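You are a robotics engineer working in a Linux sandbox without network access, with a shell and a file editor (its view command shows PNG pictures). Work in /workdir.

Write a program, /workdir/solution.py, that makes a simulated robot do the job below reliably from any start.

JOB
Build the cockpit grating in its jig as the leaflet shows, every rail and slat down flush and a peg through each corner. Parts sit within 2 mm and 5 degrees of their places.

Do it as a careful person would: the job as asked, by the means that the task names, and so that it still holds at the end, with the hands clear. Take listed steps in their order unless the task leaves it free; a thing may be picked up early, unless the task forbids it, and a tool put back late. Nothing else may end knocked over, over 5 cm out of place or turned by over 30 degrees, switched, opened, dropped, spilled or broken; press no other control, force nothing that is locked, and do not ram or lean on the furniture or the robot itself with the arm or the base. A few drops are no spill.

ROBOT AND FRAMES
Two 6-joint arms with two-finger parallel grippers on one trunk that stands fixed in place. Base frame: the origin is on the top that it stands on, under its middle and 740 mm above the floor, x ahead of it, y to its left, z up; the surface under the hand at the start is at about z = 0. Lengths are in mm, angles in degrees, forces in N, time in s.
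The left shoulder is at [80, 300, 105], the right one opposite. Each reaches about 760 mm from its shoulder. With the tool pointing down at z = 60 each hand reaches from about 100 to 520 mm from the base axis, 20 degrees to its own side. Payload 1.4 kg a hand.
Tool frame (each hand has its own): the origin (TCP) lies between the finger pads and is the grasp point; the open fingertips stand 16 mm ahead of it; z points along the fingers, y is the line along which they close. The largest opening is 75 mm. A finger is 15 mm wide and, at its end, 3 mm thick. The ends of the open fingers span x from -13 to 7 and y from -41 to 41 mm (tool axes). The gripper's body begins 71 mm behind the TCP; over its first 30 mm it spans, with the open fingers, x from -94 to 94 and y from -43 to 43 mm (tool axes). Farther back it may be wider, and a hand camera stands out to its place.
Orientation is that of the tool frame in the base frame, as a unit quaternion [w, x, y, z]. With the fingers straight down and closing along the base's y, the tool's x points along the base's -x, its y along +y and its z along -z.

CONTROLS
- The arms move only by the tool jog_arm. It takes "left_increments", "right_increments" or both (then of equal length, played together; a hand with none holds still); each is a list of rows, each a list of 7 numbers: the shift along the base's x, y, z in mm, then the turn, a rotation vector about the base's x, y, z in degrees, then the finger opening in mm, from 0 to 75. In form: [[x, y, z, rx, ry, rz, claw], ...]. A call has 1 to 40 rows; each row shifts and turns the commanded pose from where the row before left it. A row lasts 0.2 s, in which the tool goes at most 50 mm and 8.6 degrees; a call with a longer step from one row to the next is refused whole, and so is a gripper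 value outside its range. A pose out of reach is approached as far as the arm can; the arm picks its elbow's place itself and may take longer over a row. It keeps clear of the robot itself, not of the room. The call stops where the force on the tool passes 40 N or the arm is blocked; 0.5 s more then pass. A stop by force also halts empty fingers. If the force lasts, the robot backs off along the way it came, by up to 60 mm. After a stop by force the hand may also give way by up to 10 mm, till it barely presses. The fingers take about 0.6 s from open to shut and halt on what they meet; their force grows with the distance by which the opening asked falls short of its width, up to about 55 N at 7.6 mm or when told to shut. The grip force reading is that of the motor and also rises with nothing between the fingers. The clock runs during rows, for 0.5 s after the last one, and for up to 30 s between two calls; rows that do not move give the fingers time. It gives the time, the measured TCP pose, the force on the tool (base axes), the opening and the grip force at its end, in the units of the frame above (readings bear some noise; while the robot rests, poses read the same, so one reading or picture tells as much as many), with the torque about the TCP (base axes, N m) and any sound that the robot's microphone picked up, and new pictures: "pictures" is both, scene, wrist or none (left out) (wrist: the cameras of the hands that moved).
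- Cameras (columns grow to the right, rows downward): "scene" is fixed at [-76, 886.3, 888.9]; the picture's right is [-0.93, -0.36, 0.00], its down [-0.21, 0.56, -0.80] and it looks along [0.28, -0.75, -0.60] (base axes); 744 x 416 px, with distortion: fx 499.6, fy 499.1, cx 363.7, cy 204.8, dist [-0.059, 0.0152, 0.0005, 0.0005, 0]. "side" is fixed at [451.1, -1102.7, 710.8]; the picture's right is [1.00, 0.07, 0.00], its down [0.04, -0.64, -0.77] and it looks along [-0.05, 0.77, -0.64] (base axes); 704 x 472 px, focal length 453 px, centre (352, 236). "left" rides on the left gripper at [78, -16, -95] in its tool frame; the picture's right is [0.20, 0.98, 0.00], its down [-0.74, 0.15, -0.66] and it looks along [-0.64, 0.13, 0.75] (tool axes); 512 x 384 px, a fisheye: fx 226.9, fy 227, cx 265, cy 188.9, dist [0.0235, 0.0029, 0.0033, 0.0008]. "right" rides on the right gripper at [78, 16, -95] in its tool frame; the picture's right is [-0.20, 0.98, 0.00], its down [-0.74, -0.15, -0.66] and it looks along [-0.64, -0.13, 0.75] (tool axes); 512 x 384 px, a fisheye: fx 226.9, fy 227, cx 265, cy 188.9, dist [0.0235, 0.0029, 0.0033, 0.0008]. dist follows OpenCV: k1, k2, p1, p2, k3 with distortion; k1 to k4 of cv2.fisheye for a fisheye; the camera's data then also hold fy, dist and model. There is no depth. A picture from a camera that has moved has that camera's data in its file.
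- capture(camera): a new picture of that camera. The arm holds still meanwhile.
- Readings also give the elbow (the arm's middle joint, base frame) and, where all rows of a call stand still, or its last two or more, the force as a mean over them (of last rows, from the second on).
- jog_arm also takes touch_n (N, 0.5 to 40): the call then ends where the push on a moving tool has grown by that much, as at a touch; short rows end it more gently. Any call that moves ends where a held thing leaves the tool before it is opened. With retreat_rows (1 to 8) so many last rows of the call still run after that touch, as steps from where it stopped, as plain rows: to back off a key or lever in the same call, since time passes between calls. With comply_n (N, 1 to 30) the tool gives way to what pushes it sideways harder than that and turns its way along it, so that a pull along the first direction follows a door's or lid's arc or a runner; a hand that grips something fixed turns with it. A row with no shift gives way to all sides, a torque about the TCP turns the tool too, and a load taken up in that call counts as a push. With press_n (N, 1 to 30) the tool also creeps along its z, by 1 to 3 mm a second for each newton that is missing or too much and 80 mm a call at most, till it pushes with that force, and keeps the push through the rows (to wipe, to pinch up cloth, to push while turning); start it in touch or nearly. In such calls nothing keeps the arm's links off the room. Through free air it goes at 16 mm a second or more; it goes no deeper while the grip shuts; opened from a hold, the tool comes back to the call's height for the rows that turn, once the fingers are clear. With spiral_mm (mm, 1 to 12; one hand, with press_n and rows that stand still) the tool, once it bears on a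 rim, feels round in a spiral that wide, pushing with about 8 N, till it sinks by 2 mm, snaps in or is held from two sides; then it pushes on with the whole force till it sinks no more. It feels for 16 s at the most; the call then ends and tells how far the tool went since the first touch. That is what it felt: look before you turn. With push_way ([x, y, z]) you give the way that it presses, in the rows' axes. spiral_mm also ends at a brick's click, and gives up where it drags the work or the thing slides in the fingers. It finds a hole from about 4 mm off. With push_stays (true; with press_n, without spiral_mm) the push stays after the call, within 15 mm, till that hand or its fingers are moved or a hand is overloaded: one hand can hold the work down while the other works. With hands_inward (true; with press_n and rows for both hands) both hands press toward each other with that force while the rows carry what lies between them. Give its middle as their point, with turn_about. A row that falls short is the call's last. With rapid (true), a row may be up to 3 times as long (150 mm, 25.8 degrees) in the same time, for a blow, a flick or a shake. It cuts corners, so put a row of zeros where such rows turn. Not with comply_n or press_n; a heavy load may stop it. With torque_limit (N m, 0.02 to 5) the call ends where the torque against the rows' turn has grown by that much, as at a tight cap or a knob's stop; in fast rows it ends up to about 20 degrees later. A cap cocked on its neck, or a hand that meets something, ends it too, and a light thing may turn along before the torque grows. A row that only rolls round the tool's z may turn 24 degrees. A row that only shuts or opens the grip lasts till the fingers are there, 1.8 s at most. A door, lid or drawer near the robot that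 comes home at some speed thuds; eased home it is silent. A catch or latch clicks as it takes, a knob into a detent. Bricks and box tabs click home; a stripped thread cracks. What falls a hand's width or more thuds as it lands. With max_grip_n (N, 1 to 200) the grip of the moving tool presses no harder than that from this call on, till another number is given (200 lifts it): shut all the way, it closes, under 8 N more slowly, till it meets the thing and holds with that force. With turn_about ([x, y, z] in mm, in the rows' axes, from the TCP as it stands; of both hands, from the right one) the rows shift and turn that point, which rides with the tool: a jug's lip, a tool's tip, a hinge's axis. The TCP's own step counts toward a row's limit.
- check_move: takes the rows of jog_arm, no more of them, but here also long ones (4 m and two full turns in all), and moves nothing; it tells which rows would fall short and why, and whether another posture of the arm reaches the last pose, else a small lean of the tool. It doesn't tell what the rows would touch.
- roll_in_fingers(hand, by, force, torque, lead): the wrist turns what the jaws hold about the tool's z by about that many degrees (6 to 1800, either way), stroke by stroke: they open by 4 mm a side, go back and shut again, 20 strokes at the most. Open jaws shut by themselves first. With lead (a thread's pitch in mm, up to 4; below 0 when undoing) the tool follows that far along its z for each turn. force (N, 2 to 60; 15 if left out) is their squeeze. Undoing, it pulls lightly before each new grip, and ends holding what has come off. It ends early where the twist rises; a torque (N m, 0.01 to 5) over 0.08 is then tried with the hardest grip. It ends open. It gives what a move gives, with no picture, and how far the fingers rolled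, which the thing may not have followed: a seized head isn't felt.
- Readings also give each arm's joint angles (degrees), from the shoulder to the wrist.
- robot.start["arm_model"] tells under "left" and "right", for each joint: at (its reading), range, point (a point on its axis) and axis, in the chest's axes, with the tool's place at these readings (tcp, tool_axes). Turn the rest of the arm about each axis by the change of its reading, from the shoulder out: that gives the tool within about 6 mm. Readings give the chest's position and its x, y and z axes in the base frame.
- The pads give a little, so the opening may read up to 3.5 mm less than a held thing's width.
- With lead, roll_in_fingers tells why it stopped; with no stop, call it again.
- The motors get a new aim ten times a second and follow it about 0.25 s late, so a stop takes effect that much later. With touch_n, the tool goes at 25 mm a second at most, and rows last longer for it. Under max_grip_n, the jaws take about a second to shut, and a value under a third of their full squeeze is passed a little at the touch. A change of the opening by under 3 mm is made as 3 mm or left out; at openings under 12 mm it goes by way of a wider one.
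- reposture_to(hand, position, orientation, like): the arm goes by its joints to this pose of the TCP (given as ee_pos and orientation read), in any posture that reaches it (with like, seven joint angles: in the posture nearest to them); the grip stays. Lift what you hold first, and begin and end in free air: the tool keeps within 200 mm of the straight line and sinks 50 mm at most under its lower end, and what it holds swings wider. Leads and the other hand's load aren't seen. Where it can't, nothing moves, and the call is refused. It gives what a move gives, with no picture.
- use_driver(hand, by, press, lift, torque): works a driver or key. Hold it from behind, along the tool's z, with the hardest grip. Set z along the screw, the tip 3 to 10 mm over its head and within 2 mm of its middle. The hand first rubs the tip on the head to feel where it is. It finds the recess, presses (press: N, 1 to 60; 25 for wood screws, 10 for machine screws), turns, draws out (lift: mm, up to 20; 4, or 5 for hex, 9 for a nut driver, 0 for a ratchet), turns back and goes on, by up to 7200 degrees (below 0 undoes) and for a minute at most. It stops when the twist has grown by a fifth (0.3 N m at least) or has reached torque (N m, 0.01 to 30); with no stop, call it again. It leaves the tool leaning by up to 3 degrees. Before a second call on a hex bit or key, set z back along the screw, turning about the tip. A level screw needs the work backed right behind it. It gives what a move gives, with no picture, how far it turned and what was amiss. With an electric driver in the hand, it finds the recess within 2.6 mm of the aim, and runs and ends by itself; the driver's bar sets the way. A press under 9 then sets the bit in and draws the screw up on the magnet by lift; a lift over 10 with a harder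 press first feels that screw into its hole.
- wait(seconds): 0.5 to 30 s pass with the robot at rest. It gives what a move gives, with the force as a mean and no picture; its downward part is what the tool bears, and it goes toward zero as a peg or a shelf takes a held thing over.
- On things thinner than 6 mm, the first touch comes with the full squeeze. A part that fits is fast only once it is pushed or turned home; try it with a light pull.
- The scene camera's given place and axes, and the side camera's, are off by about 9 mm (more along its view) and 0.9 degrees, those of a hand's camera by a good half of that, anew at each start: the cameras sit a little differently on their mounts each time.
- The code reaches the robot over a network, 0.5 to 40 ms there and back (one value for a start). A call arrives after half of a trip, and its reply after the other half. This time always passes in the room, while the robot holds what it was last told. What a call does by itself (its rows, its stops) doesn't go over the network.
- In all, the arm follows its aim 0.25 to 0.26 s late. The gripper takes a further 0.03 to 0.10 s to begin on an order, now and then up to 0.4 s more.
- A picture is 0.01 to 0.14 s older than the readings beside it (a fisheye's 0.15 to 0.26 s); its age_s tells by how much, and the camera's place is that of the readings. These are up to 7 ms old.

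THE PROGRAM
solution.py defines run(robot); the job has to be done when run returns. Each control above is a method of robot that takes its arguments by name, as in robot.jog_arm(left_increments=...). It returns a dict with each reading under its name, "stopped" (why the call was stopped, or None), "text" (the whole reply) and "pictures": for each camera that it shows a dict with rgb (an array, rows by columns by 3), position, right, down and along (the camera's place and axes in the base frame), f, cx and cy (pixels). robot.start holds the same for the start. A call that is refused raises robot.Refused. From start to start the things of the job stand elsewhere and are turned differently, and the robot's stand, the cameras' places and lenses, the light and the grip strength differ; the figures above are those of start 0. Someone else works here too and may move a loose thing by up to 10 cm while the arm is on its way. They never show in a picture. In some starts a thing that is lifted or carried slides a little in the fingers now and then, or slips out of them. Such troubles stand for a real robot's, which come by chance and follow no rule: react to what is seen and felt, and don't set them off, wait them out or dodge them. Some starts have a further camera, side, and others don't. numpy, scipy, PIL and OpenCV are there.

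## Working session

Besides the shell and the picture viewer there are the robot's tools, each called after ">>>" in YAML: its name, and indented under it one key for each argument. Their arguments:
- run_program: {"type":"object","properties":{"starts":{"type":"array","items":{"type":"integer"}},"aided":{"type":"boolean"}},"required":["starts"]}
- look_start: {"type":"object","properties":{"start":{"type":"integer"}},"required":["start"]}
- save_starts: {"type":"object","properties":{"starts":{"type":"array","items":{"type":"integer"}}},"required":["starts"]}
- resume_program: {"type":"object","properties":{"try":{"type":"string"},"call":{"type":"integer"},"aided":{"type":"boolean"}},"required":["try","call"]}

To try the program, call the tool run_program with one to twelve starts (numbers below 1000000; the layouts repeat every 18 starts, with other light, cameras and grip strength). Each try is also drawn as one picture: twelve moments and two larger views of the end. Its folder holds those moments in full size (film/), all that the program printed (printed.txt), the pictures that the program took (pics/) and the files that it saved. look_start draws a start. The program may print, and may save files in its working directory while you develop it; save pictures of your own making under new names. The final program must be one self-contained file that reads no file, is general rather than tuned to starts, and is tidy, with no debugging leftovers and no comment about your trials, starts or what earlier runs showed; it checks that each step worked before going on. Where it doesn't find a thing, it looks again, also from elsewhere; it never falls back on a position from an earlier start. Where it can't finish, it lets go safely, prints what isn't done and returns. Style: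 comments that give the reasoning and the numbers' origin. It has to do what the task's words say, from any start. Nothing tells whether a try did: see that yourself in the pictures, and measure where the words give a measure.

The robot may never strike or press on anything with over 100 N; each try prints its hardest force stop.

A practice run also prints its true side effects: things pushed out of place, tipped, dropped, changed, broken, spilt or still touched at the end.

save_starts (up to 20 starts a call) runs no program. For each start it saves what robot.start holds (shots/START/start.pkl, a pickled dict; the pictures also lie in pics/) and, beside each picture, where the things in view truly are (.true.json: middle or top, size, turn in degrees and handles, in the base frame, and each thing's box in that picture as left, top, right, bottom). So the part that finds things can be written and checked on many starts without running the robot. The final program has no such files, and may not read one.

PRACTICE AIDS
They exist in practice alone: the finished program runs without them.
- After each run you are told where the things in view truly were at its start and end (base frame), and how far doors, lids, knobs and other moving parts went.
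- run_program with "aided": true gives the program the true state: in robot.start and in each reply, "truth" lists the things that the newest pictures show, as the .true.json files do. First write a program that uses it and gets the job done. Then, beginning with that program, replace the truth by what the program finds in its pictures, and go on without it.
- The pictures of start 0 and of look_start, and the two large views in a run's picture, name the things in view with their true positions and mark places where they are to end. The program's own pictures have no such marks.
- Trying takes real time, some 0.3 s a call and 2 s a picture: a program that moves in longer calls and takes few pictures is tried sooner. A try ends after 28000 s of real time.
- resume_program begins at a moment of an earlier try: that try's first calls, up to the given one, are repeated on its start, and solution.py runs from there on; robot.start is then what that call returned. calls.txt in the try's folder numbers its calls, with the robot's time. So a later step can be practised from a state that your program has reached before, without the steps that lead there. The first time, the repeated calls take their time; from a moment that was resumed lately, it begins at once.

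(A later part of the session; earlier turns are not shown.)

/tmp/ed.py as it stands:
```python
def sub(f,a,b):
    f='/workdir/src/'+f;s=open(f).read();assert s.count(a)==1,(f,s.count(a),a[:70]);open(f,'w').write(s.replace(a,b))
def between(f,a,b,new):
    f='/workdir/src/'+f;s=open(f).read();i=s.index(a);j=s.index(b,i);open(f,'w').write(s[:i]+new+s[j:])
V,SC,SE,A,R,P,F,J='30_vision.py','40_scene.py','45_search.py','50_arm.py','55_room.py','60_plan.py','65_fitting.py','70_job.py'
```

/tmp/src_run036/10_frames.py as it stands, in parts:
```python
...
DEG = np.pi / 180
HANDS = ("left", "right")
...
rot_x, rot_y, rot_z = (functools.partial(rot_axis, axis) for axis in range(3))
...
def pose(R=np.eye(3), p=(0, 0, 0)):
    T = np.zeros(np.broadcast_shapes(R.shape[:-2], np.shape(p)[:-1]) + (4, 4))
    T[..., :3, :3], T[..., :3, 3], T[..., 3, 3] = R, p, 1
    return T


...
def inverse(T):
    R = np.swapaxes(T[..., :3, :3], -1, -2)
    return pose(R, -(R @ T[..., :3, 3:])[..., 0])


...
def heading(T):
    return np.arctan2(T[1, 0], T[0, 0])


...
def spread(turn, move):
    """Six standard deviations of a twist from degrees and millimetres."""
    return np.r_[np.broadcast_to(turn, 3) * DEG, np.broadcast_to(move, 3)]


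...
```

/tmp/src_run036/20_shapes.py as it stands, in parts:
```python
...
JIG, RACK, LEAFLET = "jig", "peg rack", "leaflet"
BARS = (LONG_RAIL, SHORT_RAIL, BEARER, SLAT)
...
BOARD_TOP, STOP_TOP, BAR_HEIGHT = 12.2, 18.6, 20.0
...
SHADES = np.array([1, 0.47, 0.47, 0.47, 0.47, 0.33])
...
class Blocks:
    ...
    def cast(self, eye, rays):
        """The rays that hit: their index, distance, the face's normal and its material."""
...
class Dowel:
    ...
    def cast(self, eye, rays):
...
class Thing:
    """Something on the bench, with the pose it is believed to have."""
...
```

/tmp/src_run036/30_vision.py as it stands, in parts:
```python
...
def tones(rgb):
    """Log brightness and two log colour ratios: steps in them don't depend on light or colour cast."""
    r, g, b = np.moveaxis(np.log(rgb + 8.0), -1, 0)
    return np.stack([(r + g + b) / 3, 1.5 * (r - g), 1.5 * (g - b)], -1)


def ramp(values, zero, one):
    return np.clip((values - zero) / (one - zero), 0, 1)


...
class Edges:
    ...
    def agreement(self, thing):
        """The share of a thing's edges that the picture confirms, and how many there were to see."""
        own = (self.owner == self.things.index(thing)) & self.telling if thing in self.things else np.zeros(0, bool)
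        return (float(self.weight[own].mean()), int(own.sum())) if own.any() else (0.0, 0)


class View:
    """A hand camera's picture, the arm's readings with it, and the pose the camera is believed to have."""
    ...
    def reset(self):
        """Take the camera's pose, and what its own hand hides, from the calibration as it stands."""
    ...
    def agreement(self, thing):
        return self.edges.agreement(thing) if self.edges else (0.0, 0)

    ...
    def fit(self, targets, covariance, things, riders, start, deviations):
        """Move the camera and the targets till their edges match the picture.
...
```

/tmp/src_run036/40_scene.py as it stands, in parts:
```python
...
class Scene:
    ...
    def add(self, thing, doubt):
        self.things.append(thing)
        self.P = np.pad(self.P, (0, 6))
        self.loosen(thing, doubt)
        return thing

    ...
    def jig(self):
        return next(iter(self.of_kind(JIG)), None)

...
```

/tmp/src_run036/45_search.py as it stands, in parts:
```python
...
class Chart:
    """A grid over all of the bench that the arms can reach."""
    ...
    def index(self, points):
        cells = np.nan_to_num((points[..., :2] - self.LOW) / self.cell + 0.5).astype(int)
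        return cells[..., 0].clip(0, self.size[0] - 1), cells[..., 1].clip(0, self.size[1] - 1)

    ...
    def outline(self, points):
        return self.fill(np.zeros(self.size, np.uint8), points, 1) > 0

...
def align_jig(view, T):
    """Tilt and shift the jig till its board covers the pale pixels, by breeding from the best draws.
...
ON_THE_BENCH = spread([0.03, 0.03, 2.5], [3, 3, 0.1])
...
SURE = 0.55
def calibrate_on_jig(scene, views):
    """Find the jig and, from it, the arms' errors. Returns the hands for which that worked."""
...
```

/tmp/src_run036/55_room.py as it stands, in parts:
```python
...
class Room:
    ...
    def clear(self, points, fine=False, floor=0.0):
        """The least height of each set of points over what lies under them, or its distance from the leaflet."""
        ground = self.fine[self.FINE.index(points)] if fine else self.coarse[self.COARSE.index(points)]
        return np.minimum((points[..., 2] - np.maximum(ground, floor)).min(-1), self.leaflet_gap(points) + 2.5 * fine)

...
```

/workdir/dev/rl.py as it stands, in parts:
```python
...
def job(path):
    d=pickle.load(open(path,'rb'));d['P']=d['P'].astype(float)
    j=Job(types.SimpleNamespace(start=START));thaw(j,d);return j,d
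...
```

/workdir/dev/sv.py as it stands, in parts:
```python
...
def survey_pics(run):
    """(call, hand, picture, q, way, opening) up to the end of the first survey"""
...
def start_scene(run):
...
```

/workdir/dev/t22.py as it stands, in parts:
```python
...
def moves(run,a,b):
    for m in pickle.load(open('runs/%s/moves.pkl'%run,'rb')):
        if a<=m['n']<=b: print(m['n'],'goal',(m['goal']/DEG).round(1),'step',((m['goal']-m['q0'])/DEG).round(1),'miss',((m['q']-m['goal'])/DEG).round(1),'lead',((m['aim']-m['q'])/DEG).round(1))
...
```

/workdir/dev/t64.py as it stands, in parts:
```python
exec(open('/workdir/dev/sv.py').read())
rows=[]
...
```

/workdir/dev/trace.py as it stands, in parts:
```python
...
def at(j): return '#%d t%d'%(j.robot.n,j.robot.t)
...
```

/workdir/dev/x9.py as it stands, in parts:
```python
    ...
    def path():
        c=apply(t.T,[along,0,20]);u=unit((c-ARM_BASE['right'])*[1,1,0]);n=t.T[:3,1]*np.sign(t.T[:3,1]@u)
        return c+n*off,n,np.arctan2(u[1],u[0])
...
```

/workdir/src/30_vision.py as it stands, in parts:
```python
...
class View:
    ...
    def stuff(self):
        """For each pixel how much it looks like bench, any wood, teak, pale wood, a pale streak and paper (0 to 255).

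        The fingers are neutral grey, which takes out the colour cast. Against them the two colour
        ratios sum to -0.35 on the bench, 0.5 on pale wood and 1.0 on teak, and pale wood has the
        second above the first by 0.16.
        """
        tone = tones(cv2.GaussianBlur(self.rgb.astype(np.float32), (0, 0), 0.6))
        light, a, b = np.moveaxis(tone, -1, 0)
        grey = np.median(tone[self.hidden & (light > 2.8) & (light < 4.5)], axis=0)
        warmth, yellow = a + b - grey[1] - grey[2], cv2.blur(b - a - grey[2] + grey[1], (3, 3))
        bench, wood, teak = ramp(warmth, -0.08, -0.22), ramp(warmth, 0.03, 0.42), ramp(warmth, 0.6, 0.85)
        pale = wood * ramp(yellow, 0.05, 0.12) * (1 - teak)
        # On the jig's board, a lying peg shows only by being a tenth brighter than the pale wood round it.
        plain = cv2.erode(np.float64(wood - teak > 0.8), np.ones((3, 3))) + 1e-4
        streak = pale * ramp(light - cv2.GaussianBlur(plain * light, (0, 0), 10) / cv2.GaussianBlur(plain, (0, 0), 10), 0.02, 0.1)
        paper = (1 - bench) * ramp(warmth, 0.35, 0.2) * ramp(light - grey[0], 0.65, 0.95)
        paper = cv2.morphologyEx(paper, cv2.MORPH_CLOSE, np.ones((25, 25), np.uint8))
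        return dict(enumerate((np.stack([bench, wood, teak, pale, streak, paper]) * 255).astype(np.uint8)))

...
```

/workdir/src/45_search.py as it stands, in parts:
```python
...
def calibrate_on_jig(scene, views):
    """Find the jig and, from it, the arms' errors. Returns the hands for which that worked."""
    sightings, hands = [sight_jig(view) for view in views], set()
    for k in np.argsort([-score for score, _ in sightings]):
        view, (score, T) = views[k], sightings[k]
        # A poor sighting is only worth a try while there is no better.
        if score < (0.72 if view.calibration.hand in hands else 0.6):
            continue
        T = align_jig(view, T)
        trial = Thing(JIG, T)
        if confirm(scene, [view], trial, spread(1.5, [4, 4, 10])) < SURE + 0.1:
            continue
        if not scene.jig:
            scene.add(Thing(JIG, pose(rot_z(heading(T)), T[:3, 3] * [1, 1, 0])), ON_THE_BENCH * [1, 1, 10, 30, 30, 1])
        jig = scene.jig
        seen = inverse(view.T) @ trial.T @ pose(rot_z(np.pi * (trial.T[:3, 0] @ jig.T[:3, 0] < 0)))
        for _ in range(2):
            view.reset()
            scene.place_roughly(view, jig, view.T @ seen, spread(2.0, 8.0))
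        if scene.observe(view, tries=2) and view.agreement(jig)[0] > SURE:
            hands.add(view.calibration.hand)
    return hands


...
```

View /tmp/a.png

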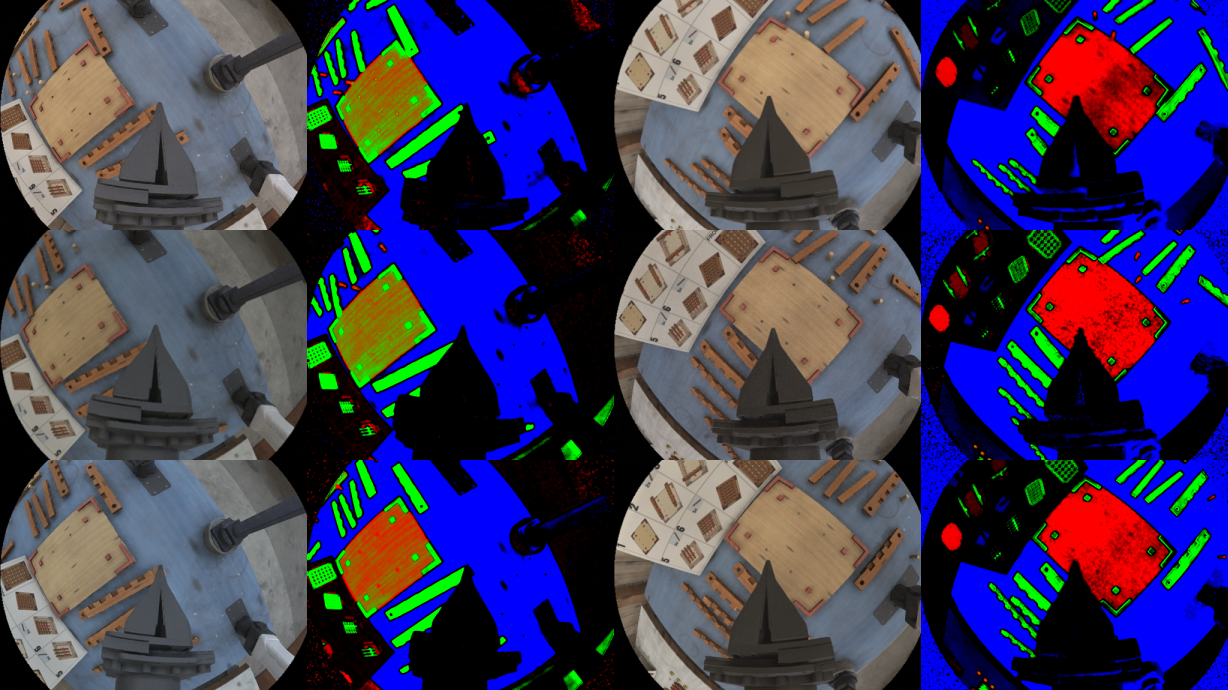

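```bash
cd /workdir && cat > dev/t65.py <<'EOF'
"""replay calibrate_on_jig"""
exec(open('/workdir/dev/sv.py').read())
LOG=[];_c=confirm
def confirm(scene,views,thing,doubt):
    s=_c(scene,views,thing,doubt);LOG.append('%s%d:%.2f(%d,%d,%d|%d)'%(views[0].calibration.hand[0],VS.index(views[0]),s,*thing.T[:3,3],heading(thing.T)/DEG));return s
for run in sys.argv[1:]:
    scene,VS=start_scene(run);LOG.clear();ok=calibrate_on_jig(scene,VS[:16])
    print(run,ok,' '.join(LOG),'|',[v.calibration.hand[0]+'%.2f'%v.agreement(scene.jig)[0] for v in VS if v.edges],scene.jig and scene.jig.T[:2,3].round(),flush=True)
    if len(VS)>16 and len(ok)<2:
        LOG.clear();ok=calibrate_on_jig(scene,VS[16:]);print('   ',ok,' '.join(LOG),'|',[v.calibration.hand[0]+'%.2f'%v.agreement(scene.jig)[0] for v in VS[16:] if v.edges],scene.jig and scene.jig.T[:2,3].round(),flush=True)
EOF
python dev/t65.py 037_start55 037_start66 037_start57; sed -n 1,110p src/20_shapes.py | grep -n -i -A6 "palette\|SHADES ="
```

```text
037_start55 {'right'} r13:0.90(403,-187,0|1) r11:0.87(399,-178,0|1) r14:0.74(392,-199,-12|1) l3:0.63(437,-215,-14|-89) l5:0.00(383,-200,-27|2) l6:0.42(364,-227,9|-86) l4:0.00(405,-215,-62|36) l1:0.12(303,1151,8|-26) | ['r0.88', 'r0.91', 'r0.87'] [ 390. -188.]
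    {'left'} l19:0.21(411,-176,18|-80) l21:0.66(389,-185,-14|0) | ['l0.92'] [ 393. -192.]
037_start66 {'right'} r14:0.88(398,-198,-6|0) r11:0.92(400,-177,0|0) r13:0.92(399,-189,0|0) r15:0.80(391,-209,-17|0) l3:0.70(408,-203,-23|85) l6:0.41(338,-223,6|-90) l5:0.00(373,-207,-32|-5) l1:0.10(316,1116,13|42) l7:0.13(270,1142,30|-57) | ['l0.03', 'r0.93', 'r0.93', 'r0.89', 'r0.83'] [ 276. -159.]
    set() l21:0.92(384,-190,-7|-2) l28:0.92(388,-190,-5|-2) l19:0.12(400,-141,11|-86) l22:0.58(335,-230,0|88) l29:0.71(376,-194,-9|-1) l23:0.07(294,1143,4|26) l25:0.09(262,1107,6|-57) l30:0.05(345,-184,-2|32) l27:0.04(899,-131,-21|-50) l16:0.09(250,1109,6|-58) | ['l0.02', 'l0.04', 'l0.03'] [ 341. -185.]
037_start57 {'left', 'right'} r14:0.91(403,-184,6|-1) r13:0.91(390,-186,0|-1) r15:0.81(416,-191,12|-1) r11:0.90(392,-193,-5|-1) l4:0.89(388,-192,-4|-1) | ['l0.89', 'r0.91', 'r0.92', 'r0.92', 'r0.83'] [ 399. -194.]
21:SHADES = np.array([1, 0.47, 0.47, 0.47, 0.47, 0.33])
22:PALETTE = (TOP_COLOURS[:, None] * SHADES[:, None]).reshape(-1, 3)
23-GLOSS = np.tile([1, 2.3, 2.3, 2.3, 2.3, 1], len(TOP_COLOURS))[:, None]
24-
25-
26-class Blocks:
27-    """A shape made of boxes (x0, x1, y0, y1, z0, z1, material), with bores and screw heads."""
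28-
```

```bash
cd /workdir && sed -n 12,20p src/20_shapes.py; cat > dev/t66.py <<'EOF'
"""colour statistics per camera"""
exec(open('/workdir/dev/sv.py').read())
R=[]
for d in sorted(glob.glob('/workdir/runs/0[23][0-9]_start*/state_50.pkl')):
    run=d.split('/')[-2]
    try: S=survey_pics(run);j,_=job(d)
    except Exception as e: continue
    for h in HANDS:
        T={k:[] for k in 'gbpt'}
        for n,hh,p,q,w,o in S:
            if hh!=h or o>70: continue
            v=View(p,j.scene.calibrations[h],q,w,o);vv,uu=[k*3 for k in np.nonzero(v.free[::3,::3]>4)]
            rays=v.rays(np.c_[uu,vv]);dep,c,ow=cast(j.scene.things,v.eye,rays);at=v.eye+rays*dep[:,None]
            tone=tones(cv2.GaussianBlur(v.rgb.astype(np.float32),(0,0),.6));light=tone[...,0]
            grey=np.median(tone[v.hidden&(light>2.8)&(light<4.5)],axis=0);t=tone[vv,uu]-grey;T['g'].append(grey[None])
            kinds=np.array([k.kind for k in j.scene.things]+['-'])[ow];ch=Chart(8.);inb=ch.outline(j.scene.bench)[ch.index(at)]
            T['b'].append(t[(ow<0)&inb]);T['p'].append(t[(kinds==JIG)&(abs(at[:,2]-BOARD_TOP)<2)]);T['t'].append(t[np.isin(kinds,BARS)&(c%len(SHADES)==0)&(dep<520)])
        m={k:np.median(np.concatenate(x),0) for k,x in T.items()};R.append((run,h,m))
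pickle.dump(R,open('/workdir/dev/colours.pkl','wb'))
A={k:np.array([r[2][k] for r in R]) for k in 'gbpt'}
W={k:a[:,1]+a[:,2] for k,a in A.items()};Y={k:a[:,2]-a[:,1] for k,a in A.items()}
print(len(R))
for k in 'gbpt': print(k,'warmth',np.percentile(W[k],[0,5,25,50,75,95,100]),'yellow',np.percentile(Y[k],[0,5,50,95,100]),'light',np.percentile(A[k][:,0],[0,50,100]))
for i in np.argsort(W['p'])[[0,1,2,3,-4,-3,-2,-1]]: print(R[i][0],R[i][1],'grey %.2f bench %.2f pale %.2f/%.2f teak %.2f/%.2f'%(W['g'][i],W['b'][i],W['p'][i],Y['p'][i],W['t'][i],Y['t'][i]),A['g'][i][0].round(2))
print('ratio (p-b)/(t-b)',np.percentile((W['p']-W['b'])/(W['t']-W['b']),[0,5,50,95,100]),'t-b',np.percentile(W['t']-W['b'],[0,5,50,95,100]),'grey in b..t',np.percentile(-W['b']/(W['t']-W['b']),[0,5,50,95,100]))
EOF
timeout 570 python dev/t66.py
```

```text
RACK_HOLES, RACK_FLOOR = (-67.5, -22.5, 22.5, 67.5), 6.0
LEAFLET_LEAN = pose(rot_y(30 * DEG), (0, 0, 4))
KIT = {LONG_RAIL: 2, SHORT_RAIL: 2, PEG: 4, BEARER: 3, SLAT: 5, RACK: 1, LEAFLET: 1}

BENCH, TEAK, BOARD, RED, PALE, STEEL, PAPER = range(7)
# Each material's colour on a face that looks up, and the shade of that face, of the
# four upright ones and of a bore's wall.
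TOP_COLOURS = np.array([[105, 120, 145], [152, 104, 74], [182, 156, 124], [156, 100, 92], [200, 178, 145],
                        [95, 90, 85], [175, 172, 168]], float)
76
g warmth [-0.14 -0.08  0.01  0.06  0.13  0.21  0.29] yellow [-0.12 -0.08 -0.02  0.04  0.08] light [4.1  4.3  4.39]
b warmth [-0.43 -0.43 -0.41 -0.4  -0.38 -0.37 -0.35] yellow [-0.05 -0.03 -0.02 -0.    0.01] light [0.51 0.68 0.92]
p warmth [0.45 0.46 0.5  0.53 0.57 0.64 0.72] yellow [0.1  0.12 0.16 0.19 0.2 ] light [0.57 0.86 1.1 ]
t warmth [0.87 0.89 0.92 0.93 0.94 0.95 0.97] yellow [-0.04 -0.03  0.01  0.07  0.08] light [0.39 0.53 0.79]
029_start28 left grey 0.29 bench -0.40 pale 0.45/0.15 teak 0.91/0.05 4.29
036_start60 right grey 0.03 bench -0.40 pale 0.46/0.13 teak 0.91/-0.01 4.32
027_start4 right grey 0.04 bench -0.38 pale 0.46/0.13 teak 0.92/0.07 4.35
037_start56 right grey 0.10 bench -0.36 pale 0.46/0.14 teak 0.93/0.07 4.33
029_start24 left grey 0.05 bench -0.39 pale 0.65/0.20 teak 0.96/0.03 4.18
027_start10 right grey 0.04 bench -0.40 pale 0.66/0.20 teak 0.97/-0.01 4.23
034_start37 left grey -0.08 bench -0.43 pale 0.66/0.14 teak 0.88/-0.03 4.12
034_start46 right grey -0.07 bench -0.42 pale 0.72/0.16 teak 0.93/-0.03 4.15
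ratio (p-b)/(t-b) [0.63 0.65 0.7  0.78 0.85] t-b [1.27 1.3  1.33 1.35 1.37] grey in b..t [0.27 0.28 0.3  0.32 0.33]
```

```bash
cd /workdir && cat > dev/t67.py <<'EOF'
"""pixel statistics of the board and of teak in chosen views"""
exec(open('/workdir/dev/sv.py').read())
for run,k,box in (('037_start55',4,(90,130,170,200)),('037_start66',4,(70,120,170,190)),('037_start57',4,(80,130,170,190)),('037_start55',11,(270,110,340,170))):
    scene,views=start_scene(run);v=views[k]
    tone=tones(cv2.GaussianBlur(v.rgb.astype(np.float32),(0,0),.6));light,a,b=np.moveaxis(tone,-1,0)
    grey=np.median(tone[v.hidden&(light>2.8)&(light<4.5)],axis=0);W=a+b-grey[1]-grey[2];Y=cv2.blur(b-a-grey[2]+grey[1],(3,3))
    x0,y0,x1,y1=box;s=np.s_[y0:y1,x0:x1];t=cv2.erode(np.uint8((W>.8)&(Y<.1)&(Y>-.2)&(v.free>3)),np.ones((3,3)))>0;q=[10,50,90]
    print(run,k,'board W',np.percentile(W[s],q),'Y',np.percentile(Y[s],q),'L %.2f'%np.median(light[s]-grey[0]),'| teak W',np.percentile(W[t],q),'Y',np.percentile(Y[t],q),'L %.2f'%np.median(light[t]-grey[0]))
EOF
python dev/t67.py
```

```text
037_start55 4 board W [0.68 0.71 0.73] Y [0.2  0.22 0.23] L 0.75 | teak W [0.94 1.09 1.19] Y [-0.03  0.02  0.06] L 0.41
037_start66 4 board W [0.69 0.72 0.74] Y [0.16 0.18 0.2 ] L 0.55 | teak W [0.93 1.09 1.2 ] Y [-0.06 -0.    0.04] L 0.14
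037_start57 4 board W [0.65 0.67 0.69] Y [0.18 0.19 0.2 ] L 0.60 | teak W [0.91 1.05 1.14] Y [-0.04  0.02  0.05] L 0.23
037_start55 11 board W [0.46 0.47 0.5 ] Y [0.08 0.1  0.13] L 0.87 | teak W [0.84 0.88 0.93] Y [-0.06 -0.05 -0.03] L 0.59
```

```bash
cd /workdir && cat > /tmp/e1.py <<'EOF'
exec(open('/tmp/ed.py').read())
sub(V,'''        The fingers are neutral grey, which takes out the colour cast. Against them the two colour
        ratios sum to -0.35 on the bench, 0.5 on pale wood and 1.0 on teak, and pale wood has the
        second above the first by 0.16.
''','''        The fingers are neutral grey, which takes out the colour cast. Against them the two colour
        ratios sum to -0.4 on the bench, 0.45 to 0.75 on pale wood and 0.85 to 1.1 on teak, the less
        the more the wood shines. Only pale wood has the second above the first, by 0.1 to 0.2.
''')
sub(V,'''        bench, wood, teak = ramp(warmth, -0.08, -0.22), ramp(warmth, 0.03, 0.42), ramp(warmth, 0.6, 0.85)
''','''        bench, wood = ramp(warmth, -0.08, -0.22), ramp(warmth, 0.03, 0.42)
        teak = ramp(warmth - np.maximum(yellow, 0), 0.6, 0.85)
''')
between(SE,"    sightings, hands = [sight_jig","        for _ in range(2):\n            view.reset()",'''    fits, hands = [], set()
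    for view in views:
        score, T = sight_jig(view)
        if score > 0.66:
            trial = Thing(JIG, align_jig(view, T))
            fits.append((confirm(scene, [view], trial, spread(1.5, [4, 4, 10])), view, trial.T))
    for share, view, T in sorted(fits, key=lambda fit: -fit[0]):
        # A jig that is fitted a quarter turn off can still have 0.7 of its edges borne out.
        if not scene.jig and share > 0.72:
            scene.add(Thing(JIG, pose(rot_z(heading(T)), T[:3, 3] * [1, 1, 0])), ON_THE_BENCH * [1, 1, 10, 30, 30, 1])
        jig = scene.jig
        if not jig or share < SURE or abs(T[:3, 0] @ jig.T[:3, 0]) < np.cos(12 * DEG):
            continue
        seen = inverse(view.T) @ T @ pose(rot_z(np.pi * (T[:3, 0] @ jig.T[:3, 0] < 0)))
''')
EOF
python /tmp/e1.py; cat > dev/t65.py <<'EOF'
"""replay calibrate_on_jig on all traced surveys: per hand sighting/share(heading) and agreement after"""
exec(open('/workdir/dev/sv.py').read())
LOG=[];_c=confirm;_s=sight_jig;SC={}
def sight_jig(v): o=_s(v);SC[id(v)]=o[0];return o
def confirm(scene,views,thing,doubt):
    s=_c(scene,views,thing,doubt);LOG.append((views[0],SC[id(views[0])],s,heading(thing.T)/DEG));return s
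runs=sorted({f.split('/')[-2] for f in glob.glob('/workdir/runs/0[23][0-9]_start*/moves.pkl') if os.path.exists(f[:-9]+'state_50.pkl') or os.path.exists(f[:-9]+'state_84.pkl')})
if __name__=='__main__':
  for run in runs[int(sys.argv[1])::2]:
    try: scene,VS=start_scene(run)
    except Exception as e: print(run,'skip');continue
    LOG.clear();ok=calibrate_on_jig(scene,VS[:16]);out=''
    for h in HANDS:
        out+=' %s:'%h[0]+' '.join('%d/%d%s%s'%(100*a,100*b,'' if min(abs(c)%180,180-abs(c)%180)<12 else 'X','>%d'%(100*v.agreement(scene.jig)[0]) if v.edges and v.agreement(scene.jig)[0]<.72 else '') for v,a,b,c in LOG if v.calibration.hand==h)
    print(run[1:3]+'_'+run[9:],'' if len(ok)==2 else 'FAIL',out,flush=True)
EOF
(timeout 570 python dev/t65.py 0 > /tmp/a.txt 2>&1 & timeout 570 python dev/t65.py 1 > /tmp/b.txt 2>&1; wait); cat /tmp/a.txt /tmp/b.txt | sort | cut -c1-120
```

```text
27_10   l:66/54 82/77 78/88 78/67 75/36 r:69/80 99/83 69/48X
27_2   l:84/87 73/75 71/60>69 r:78/89 79/82 82/79 79/78
27_3   l:86/88 66/63 66/41X r:80/88 79/89 85/88 84/81
27_4   l:69/57X 83/93 r:81/90 83/92 79/86 74/0
27_5   l:69/59X 87/90 68/0 69/25X r:67/56X 80/88 81/87 83/86 76/83
27_6   l:66/8X 67/47X 86/76 66/8X r:69/86 85/74 83/78 85/79
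29_11   l:70/50X 85/86 r:80/89 79/83 81/81 78/72
29_18   l:68/60X 86/92 r:81/92 82/93 80/83 74/67
29_22   l:69/62X 85/92 r:66/53X 66/59X 82/90 82/89 81/82 74/0
29_24   l:66/10X 84/75 66/4X 66/3X r:68/87 84/74 82/78 83/80
29_25   l:70/91 85/94 69/30X r:80/90 80/91 85/88 82/81
29_28   l:81/80 78/88 79/0 74/55 r:70/3X 99/82 70/43X
29_31   l:70/88 88/91 r:68/38X 87/88 74/93 84/88 82/89
29_33   l:71/26X 75/87 79/92 66/50X r:75/90 81/92 74/63 67/9X
30_0   l:70/90 87/92 r:66/86 67/49X 80/91 77/93 77/84 76/60
30_16   l:70/54X 85/90 68/0 67/39X r:86/90 77/91 77/78 74/67
34_36   l:72/90 85/93 66/39X r:66/85 67/44X 81/91 79/92 80/86 76/46
34_37   l:81/84 66/3X r:67/44X 70/0 76/89 70/0
34_39   l:85/90 r:81/89 79/92 88/90 81/85
34_41   l:69/55X 85/91 66/23X r:80/87 81/88 84/85 81/81
34_44   l:92/83 r:68/4X 69/25X 76/90 78/80 82/80 78/74
34_46   l:71/82 78/87 70/70 66/0 r:96/83
34_48   l:66/71X 85/91 67/89 66/43X r:82/88 81/90 83/84 77/76
34_50   l:69/60X 97/91 66/53 70/34X r:67/60X 80/91 80/91 84/87 80/82
36_54   l:69/2X 86/92 67/0 68/38X r:81/91 80/91 80/81 75/0
36_58   l:67/76X 86/93 r:67/51X 81/92 83/92 82/84 74/0
36_60   l:85/76 r:67/16X 81/75 80/78 81/63
36_61   l:68/92 91/94 66/39 69/28X r:68/56X 80/91 79/91 86/87 83/83
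36_64   l:66/61>65 82/79 76/88 78/67 75/22 r:69/2X 99/84 68/72
36_65   l:69/77 85/88 r:68/38X 81/90 79/85 82/81 77/75
36_67   l:69/90 88/93 r:89/87 74/91 83/88 80/88
36_69   l:72/22X 77/88 78/92 69/54X r:76/90 82/91 77/67 71/40
37_55   l:68/58X 81/81 68/0 r:75/87 78/90 74/73 71/0
37_56   l:85/88 69/32X 66/33X r:78/90 79/83 84/79 73/74
37_57   l:67/72X 86/89 69/64 68/40X r:77/90 80/91 83/91 79/81
37_59   l:69/56X 88/90 66/48 68/28X r:80/90 80/88 84/86 80/82
37_62   l:92/81 66/24X r:79/88 79/85 84/83 78/75
37_63   l:89/87 r:66/8X 87/85 74/86 78/0 73/0
37_66   l:66/70X 84/90 66/31 r:78/92 78/92 79/88 75/79
37_68   l:67/2X 88/89 67/13X r:71/92 79/92 79/89 73/80
37_70   l:69/63X 87/91 66/4X 68/41X r:67/38X 86/93 77/93 80/77 77/73
37_71   l:72/88 94/89 69/13X r:66/71X 82/87 78/90 86/83 82/79
```

```bash
cd /workdir && cat > /tmp/e1.py <<'EOF'
exec(open('/tmp/ed.py').read())
between(SE,"    fits, hands = [], set()\n","        seen = inverse(view.T) @ T",'''    fits, hands = [], set()
    for view in views:
        score, T = sight_jig(view)
        if score > 0.66:
            trial = Thing(JIG, align_jig(view, T))
            share = confirm(scene, [view], trial, spread(1.5, [4, 4, 10]))
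            if share > SURE:
                fits.append((score + share, view, trial.T))
    for merit, view, T in sorted(fits, key=lambda fit: -fit[0]):
        # A fit that is a quarter turn off can have a merit of 1.45, so such fits must agree with a better one.
        if not scene.jig and merit > 1.5:
            scene.add(Thing(JIG, pose(rot_z(heading(T)), T[:3, 3] * [1, 1, 0])), ON_THE_BENCH * [1, 1, 10, 30, 30, 1])
        jig = scene.jig
        if not jig or abs(T[:3, 0] @ jig.T[:3, 0]) < np.cos(12 * DEG):
            continue
''')
EOF
python /tmp/e1.py; grep -n -A22 "^#363 " runs/037_start56/out.txt | cut -c1-170; cat dev/o.py; python dev/o.py 037_start56 371 376 378 380
```

```text
231:#363 t663 FETCH cs(413,-367) right tip [-24.3   0.    9.5] tilt 10 askew -0 spots 0 q [-12.  23.   8. -30.  11.  94.]
232-    look 365 drift 0.08 0.4  ['l(605,-114)0.15/76', 'cp(213,-51)0.52/16']
233-    look 367 drift 0.04 0.6  ['l(605,-114)0.07/58', 'sr(477,-144)0.49/13', 'cp(212,-231)0.39/19']
234-    glide miss 0.6 
235-    gripped 18.8
236-    look 372 drift 0.04 0.3 hold [-0.8 -0.0 0.3|0.1 -0.0 -0.1] 0.83/60 ['l(605,-114)0.11/72', 'cp(213,-51)0.52/16']
237-#372 t676 PUTIN cross slat 4 gap 5.5 q [ 22.  29.  -3. -29.  11.  67.]
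238-   !! 373 stopped in row 7 (right hand): the held thing left the tool; the commanded pose is now the measured one | ['stopped in row 7 (right hand): the held thing le
239-   #373 t679 MISHAP <run_path>.Mishap: the cross slat slipped out
240-   #373 t679 LOST cs(432,-158)
241-#373 t679 INSPECT [ 432.4 -158.5   79.3]
242-    look 375 drift 0.03 1.0  ['sr(477,-144)0.36/107', 'cp(476,-233)0.13/19']
243-    look 377 drift 0.07 0.6  ['cp(476,-233)0.42/12']
244-    look 379 drift 0.30 1.5  
245-    absent {'cross slat': 1} last ['cs(260,-142)[260.8 -142.1 12.4|-0.0 0.0 89.5]']
246-#414 t771 SURVEYED absent {'cross slat': 1} leads [] fingers []
247-#414 t771 FETCH cs(475,-386) right tip [-24.3   0.    9.5] tilt 10 askew 0 spots 0 q [-11.  35. -10. -28.  -9. -71.]
248-    look 416 drift 0.01 0.3  
249-    look 418 drift 0.04 0.3  
250-    glide miss 1.1 
251-    gripped 18.8
252-    look 423 drift 0.11 0.6 hold [0.2 0.1 -0.9|0.1 -0.5 -0.4] 0.60/68 
253-#423 t792 PUTIN cross slat 4 gap 5.5 q [ 22.  29.  -4. -29.  10.  66.]
import sys,cv2,numpy as np
run=sys.argv[1];ims=[cv2.imread('/workdir/runs/%s/o%04d.jpg'%(run,int(n))) for n in sys.argv[2:]]
while len(ims)%2 and len(ims)>1: ims.append(ims[0]*0)
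cv2.imwrite('/tmp/a.png',np.vstack([np.hstack(ims[k:k+2]) for k in range(0,len(ims),2)]))[ WARN:0@0.007] global loadsave.cpp:275 findDecoder imread_('/workdir/runs/037_start56/o0371.jpg'): can't open/read file: check file path/integrity
[ WARN:0@0.007] global loadsave.cpp:275 findDecoder imread_('/workdir/runs/037_start56/o0376.jpg'): can't open/read file: check file path/integrity
[ WARN:0@0.007] global loadsave.cpp:275 findDecoder imread_('/workdir/runs/037_start56/o0378.jpg'): can't open/read file: check file path/integrity
[ WARN:0@0.007] global loadsave.cpp:275 findDecoder imread_('/workdir/runs/037_start56/o0380.jpg'): can't open/read file: check file path/integrity
Traceback (most recent call last):
  File "/workdir/dev/o.py", line 4, in <module>
    cv2.imwrite('/tmp/a.png',np.vstack([np.hstack(ims[k:k+2]) for k in range(0,len(ims),2)]))
    ~~~~~~~~~~~^^^^^^^^^^^^^^^^^^^^^^^^^^^^^^^^^^^^^^^^^^^^^^^^^^^^^^^^^^^^^^^^^^^^^^^^^^^^^^
cv2.error: OpenCV(4.12.0) :-1: error: (-5:Bad argument) in function 'imwrite'
> Overload resolution failed:
>  - img data type = object is not supported
>  - Expected Ptr<cv::UMat> for argument 'img'
```

View /tmp/a.png

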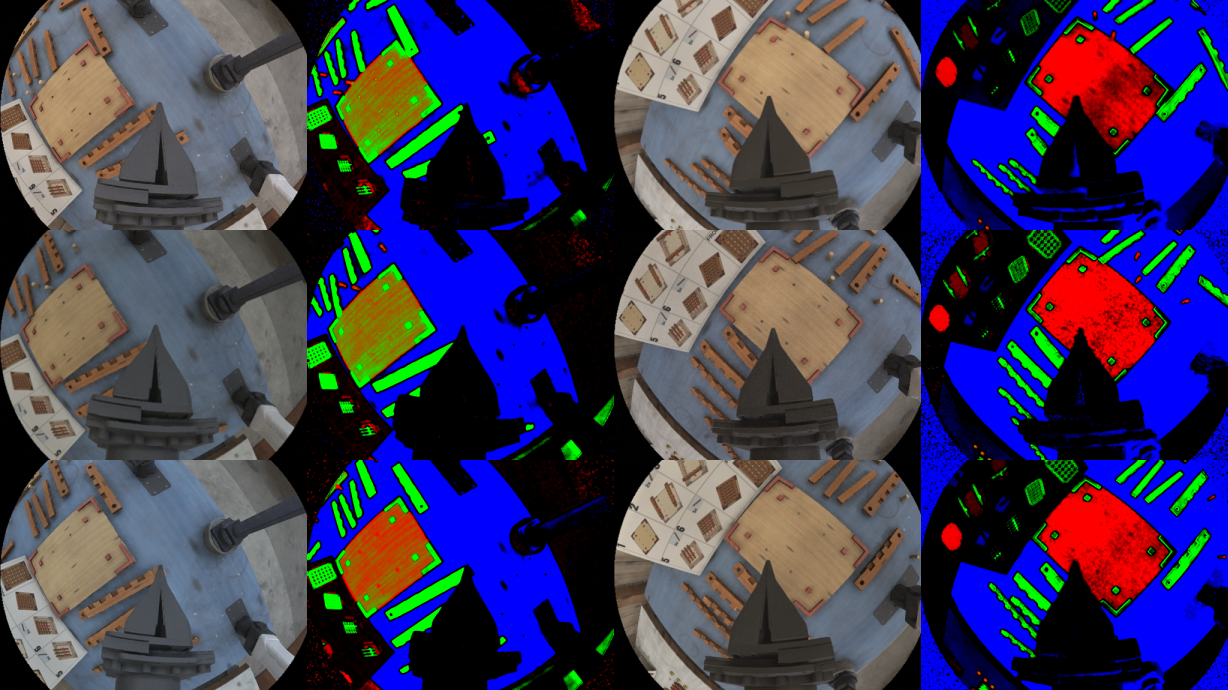

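```bash
cd /workdir && python - <<'EOF'
import cv2,numpy as np
ims=[cv2.imread('/workdir/runs/037_start56/o%04d.jpg'%n)[:430,130:640] for n in (375,377,379)]
cv2.imwrite('/tmp/a.png',np.hstack(ims))
EOF
ls dev/*.py | tr '\n' ' '; grep -l find_fallen dev/*.py
```

```text
dev/base0.py dev/build.py dev/col.py dev/drop.py dev/h.py dev/kin.py dev/layouts.py dev/lib.py dev/mock.py dev/mont.py dev/o.py dev/pg.py dev/plib.py dev/rl.py dev/s.py dev/sv.py dev/t1.py dev/t10.py dev/t11.py dev/t12.py dev/t13.py dev/t14.py dev/t15.py dev/t16.py dev/t17.py dev/t18.py dev/t19.py dev/t2.py dev/t20.py dev/t21.py dev/t22.py dev/t23.py dev/t24.py dev/t25.py dev/t26.py dev/t27.py dev/t28.py dev/t29.py dev/t3.py dev/t30.py dev/t31.py dev/t32.py dev/t33.py dev/t34.py dev/t35.py dev/t36.py dev/t37.py dev/t38.py dev/t39.py dev/t4.py dev/t40.py dev/t41.py dev/t42.py dev/t43.py dev/t44.py dev/t45.py dev/t46.py dev/t47.py dev/t48.py dev/t49.py dev/t5.py dev/t50.py dev/t51.py dev/t52.py dev/t53.py dev/t54.py dev/t55.py dev/t56.py dev/t57.py dev/t58.py dev/t59.py dev/t6.py dev/t60.py dev/t61.py dev/t62.py dev/t63.py dev/t64.py dev/t65.py dev/t66.py dev/t67.py dev/t7.py dev/t8.py dev/t9.py dev/top.py dev/trace.py dev/up.py dev/vis0.py dev/vis1.py dev/w.py dev/x1.py dev/x2.py dev/x3.py dev/x4.py dev/x5.py dev/x6.py dev/x7.py dev/x8.py dev/x9.py dev/x_base.py dev/y1.py dev/y2.py dev/z.py dev/z_drop.py dev/z_full.py dev/z_lap.py dev/t50.py
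dev/t51.py
```

View /tmp/a.png

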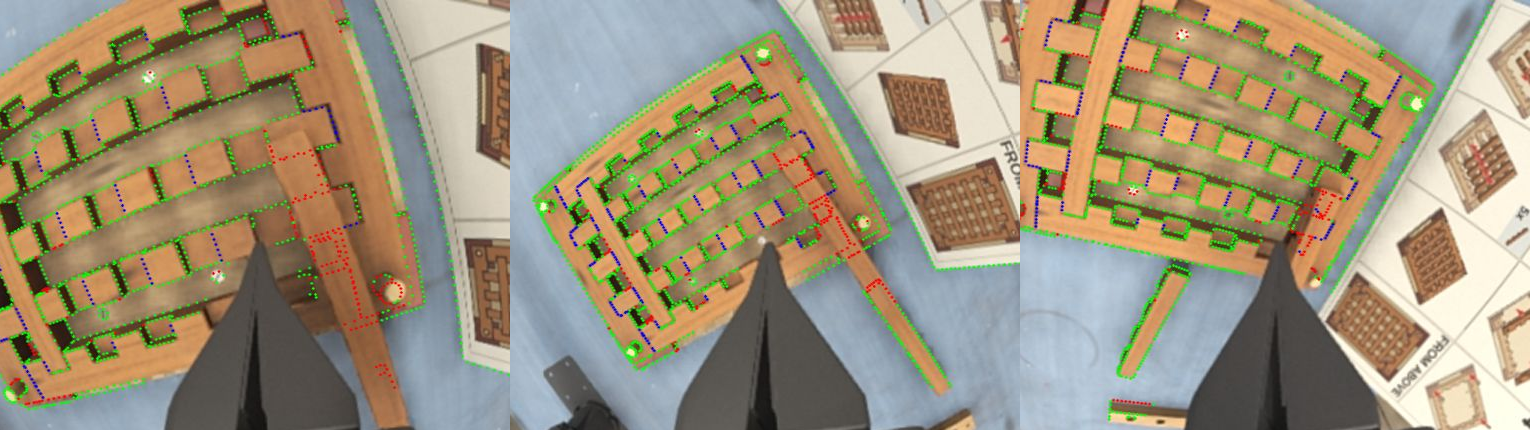

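```bash
cd /workdir && cat dev/t50.py; echo ------; cat dev/t51.py; grep -n "def viewpoints" -A28 src/60_plan.py; grep -c "" /dev/null; grep -B1 -A1 -h "slipped out" runs/0{29,30,34,36,37}_*/out.txt | grep -E "LOST (lr|sr|lb|cs)" | wc -l
```

```text
"""find_fallen on mock pictures"""
import sys,os;sys.path.insert(0,'/workdir/dev')
import mock;from mock import *
rng=np.random.default_rng(1)
for n in map(int,sys.argv[1:]):
    m=Mock(n);s=Scene();s.bench=m.bench
    for h in HANDS: s.calibrations[h].values=m.cal[h].values.copy()
    s.P*=1e-4
    t=[t for t in m.things if t.kind in BARS][rng.integers(12)]
    for k in m.things:
        if k is not t: s.add(Thing(k.kind,k.T),spread(.1,.3))
    place=pose(rot_z(rng.uniform(0,6.3)),(rng.uniform(250,450),rng.uniform(-550,0),0));rests=resting_poses(t.kind)
    t.T=lowered(Room(s),place[None],t.shape.hi[0])[0]@rests[rng.integers(len(rests))]
    views=[]
    for h,q in Planner(s).viewpoints(t.centre*[1,1,0]+[20,20,0],3):
        m.q[h]=q;m.open[h]=0.;views.append(View(m.render(h),s.calibrations[h],q,np.zeros(6),0.))
    t0=time.time();find_parts(s,views);a=s.absent(t.kind)
    if a: find_fallen(s,views,t.kind)
    f=s.things[-1];print(n,t.kind,t.centre.round(),'tilt %.0f'%(np.arcsin(t.T[2,0])/DEG),'flat' if not a else 'fallen','FAIL' if s.absent(t.kind) else ((f.centre-t.centre).round(1),(rot_vector((inverse(t.T)@f.T)[:3,:3])/DEG).round(1)),round(time.time()-t0))
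------
"""flat search against fallen search on mock pictures"""
import sys,os;sys.path.insert(0,'/workdir/dev')
import mock;from mock import *
rng=np.random.default_rng(int(sys.argv[1]))
log=[]
c0=G['confirm']
def conf(s,v,t,d):
    r=c0(s,v,t,d);log.append((r,t));return r
G['confirm']=conf
for n in map(int,sys.argv[2:]):
    m=Mock(n);s=Scene();s.bench=m.bench
    for h in HANDS: s.calibrations[h].values=m.cal[h].values.copy()
    s.P*=1e-4
    t=[t for t in m.things if t.kind in BARS][rng.integers(12)]
    for k in m.things:
        if k is not t: s.add(Thing(k.kind,k.T),spread(.1,.3))
    place=pose(rot_z(rng.uniform(0,6.3)),(rng.uniform(250,450),rng.uniform(-550,0),0));rests=resting_poses(t.kind)
    room=Room(s);room.coarse=room.draw(room.COARSE,[apply(k.T,box_corners(lo,hi)) for k in s.things if k.kind not in(PEG,LEAFLET) for lo,hi in zip(k.shape.los,k.shape.his)],s.bench,6)
    t.T=lowered(room,place[None],t.shape.hi[0])[0]@rests[rng.integers(len(rests))]
    views=[]
    for h,q in Planner(s).viewpoints(t.centre*[1,1,0]+[20,20,0],3):
        m.q[h]=q;m.open[h]=0.;views.append(View(m.render(h),s.calibrations[h],q,np.zeros(6),0.))
    out=[]
    for f in (lambda:find_fallen(s,views),):
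        log.clear();t0=time.time();f()
        if s.absent(t.kind): out.append('none %.2f'%max([0]+[l[0] for l in log]))
        else:
            f=s.things[-1];s.remove(f);sh=max(l[0] for l in log if l[1] is f)
            out.append('%.2f d%.0f a%.0f cut%.0f'%(sh,np.linalg.norm(f.centre-t.centre),np.arccos(min(1,f.T[:3,2]@t.T[:3,2]))/DEG,Room(s).clear(apply(f.T,(f.shape.skin()-f.middle)*[.95,.6,1]+f.middle),fine=True)))
    cv2.imwrite('/tmp/v%d.png'%n,np.hstack([v.rgb[:,:,::-1] for v in views]))
    print(n,round(time.time()-t0),t.kind,t.centre.round(),'tilt %.0f'%(np.arcsin(t.T[2,0])/DEG),' | '.join(out),flush=True)
313:    def viewpoints(self, place, count):
314-        """Hands and joint angles whose cameras look down on a place from different sides."""
315-        room, n, found = Room(self.scene), 3000, []
316-        lean = self.rng.uniform(0, 50 * DEG, n)
317-        R = rot_z(self.rng.uniform(0, 2 * np.pi, n)) @ rot_y(lean) @ rot_z(self.rng.uniform(0, 2 * np.pi, n)) @ DOWN
318-        distance = self.rng.uniform(200, 360, n)
319-        # The fingers cover the picture's lower half, so the place is put 18 degrees above its middle.
320-        cameras = pose(R @ rot_x(-18 * DEG), place - R[:, :, 2] * distance[:, None])
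321-        for hand, calibration in self.scene.calibrations.items():
322-            tools = cameras @ inverse(calibration.mount())
323-            q = calibration.joints(tools)
324-            at = np.flatnonzero((calibration.spare(q) > 4 * DEG) & (base_gap(hand, room.hand_points(hand, tools, 0.0)) > 10))
325-            free = np.minimum(room.headroom(hand, q[at], tools[at], 0.0), room.clear(apply(tools[at], FINGER_END), floor=PEG_LENGTH))
326-            found += [(hand, q[k], cameras[k, :3, 3], lean[k] + distance[k] / 500) for k in at[free > 30]]
327-        chosen = []
328-        while found and len(chosen) < count:
329-            chosen.append(min(found, key=lambda new: new[3] + sum(
330-                ramp(np.linalg.norm(new[2] - old[2]), 160, 0) + (new[0] != old[0]) for old in chosen)))
331-        return [entry[:2] for entry in chosen]
0
41
```

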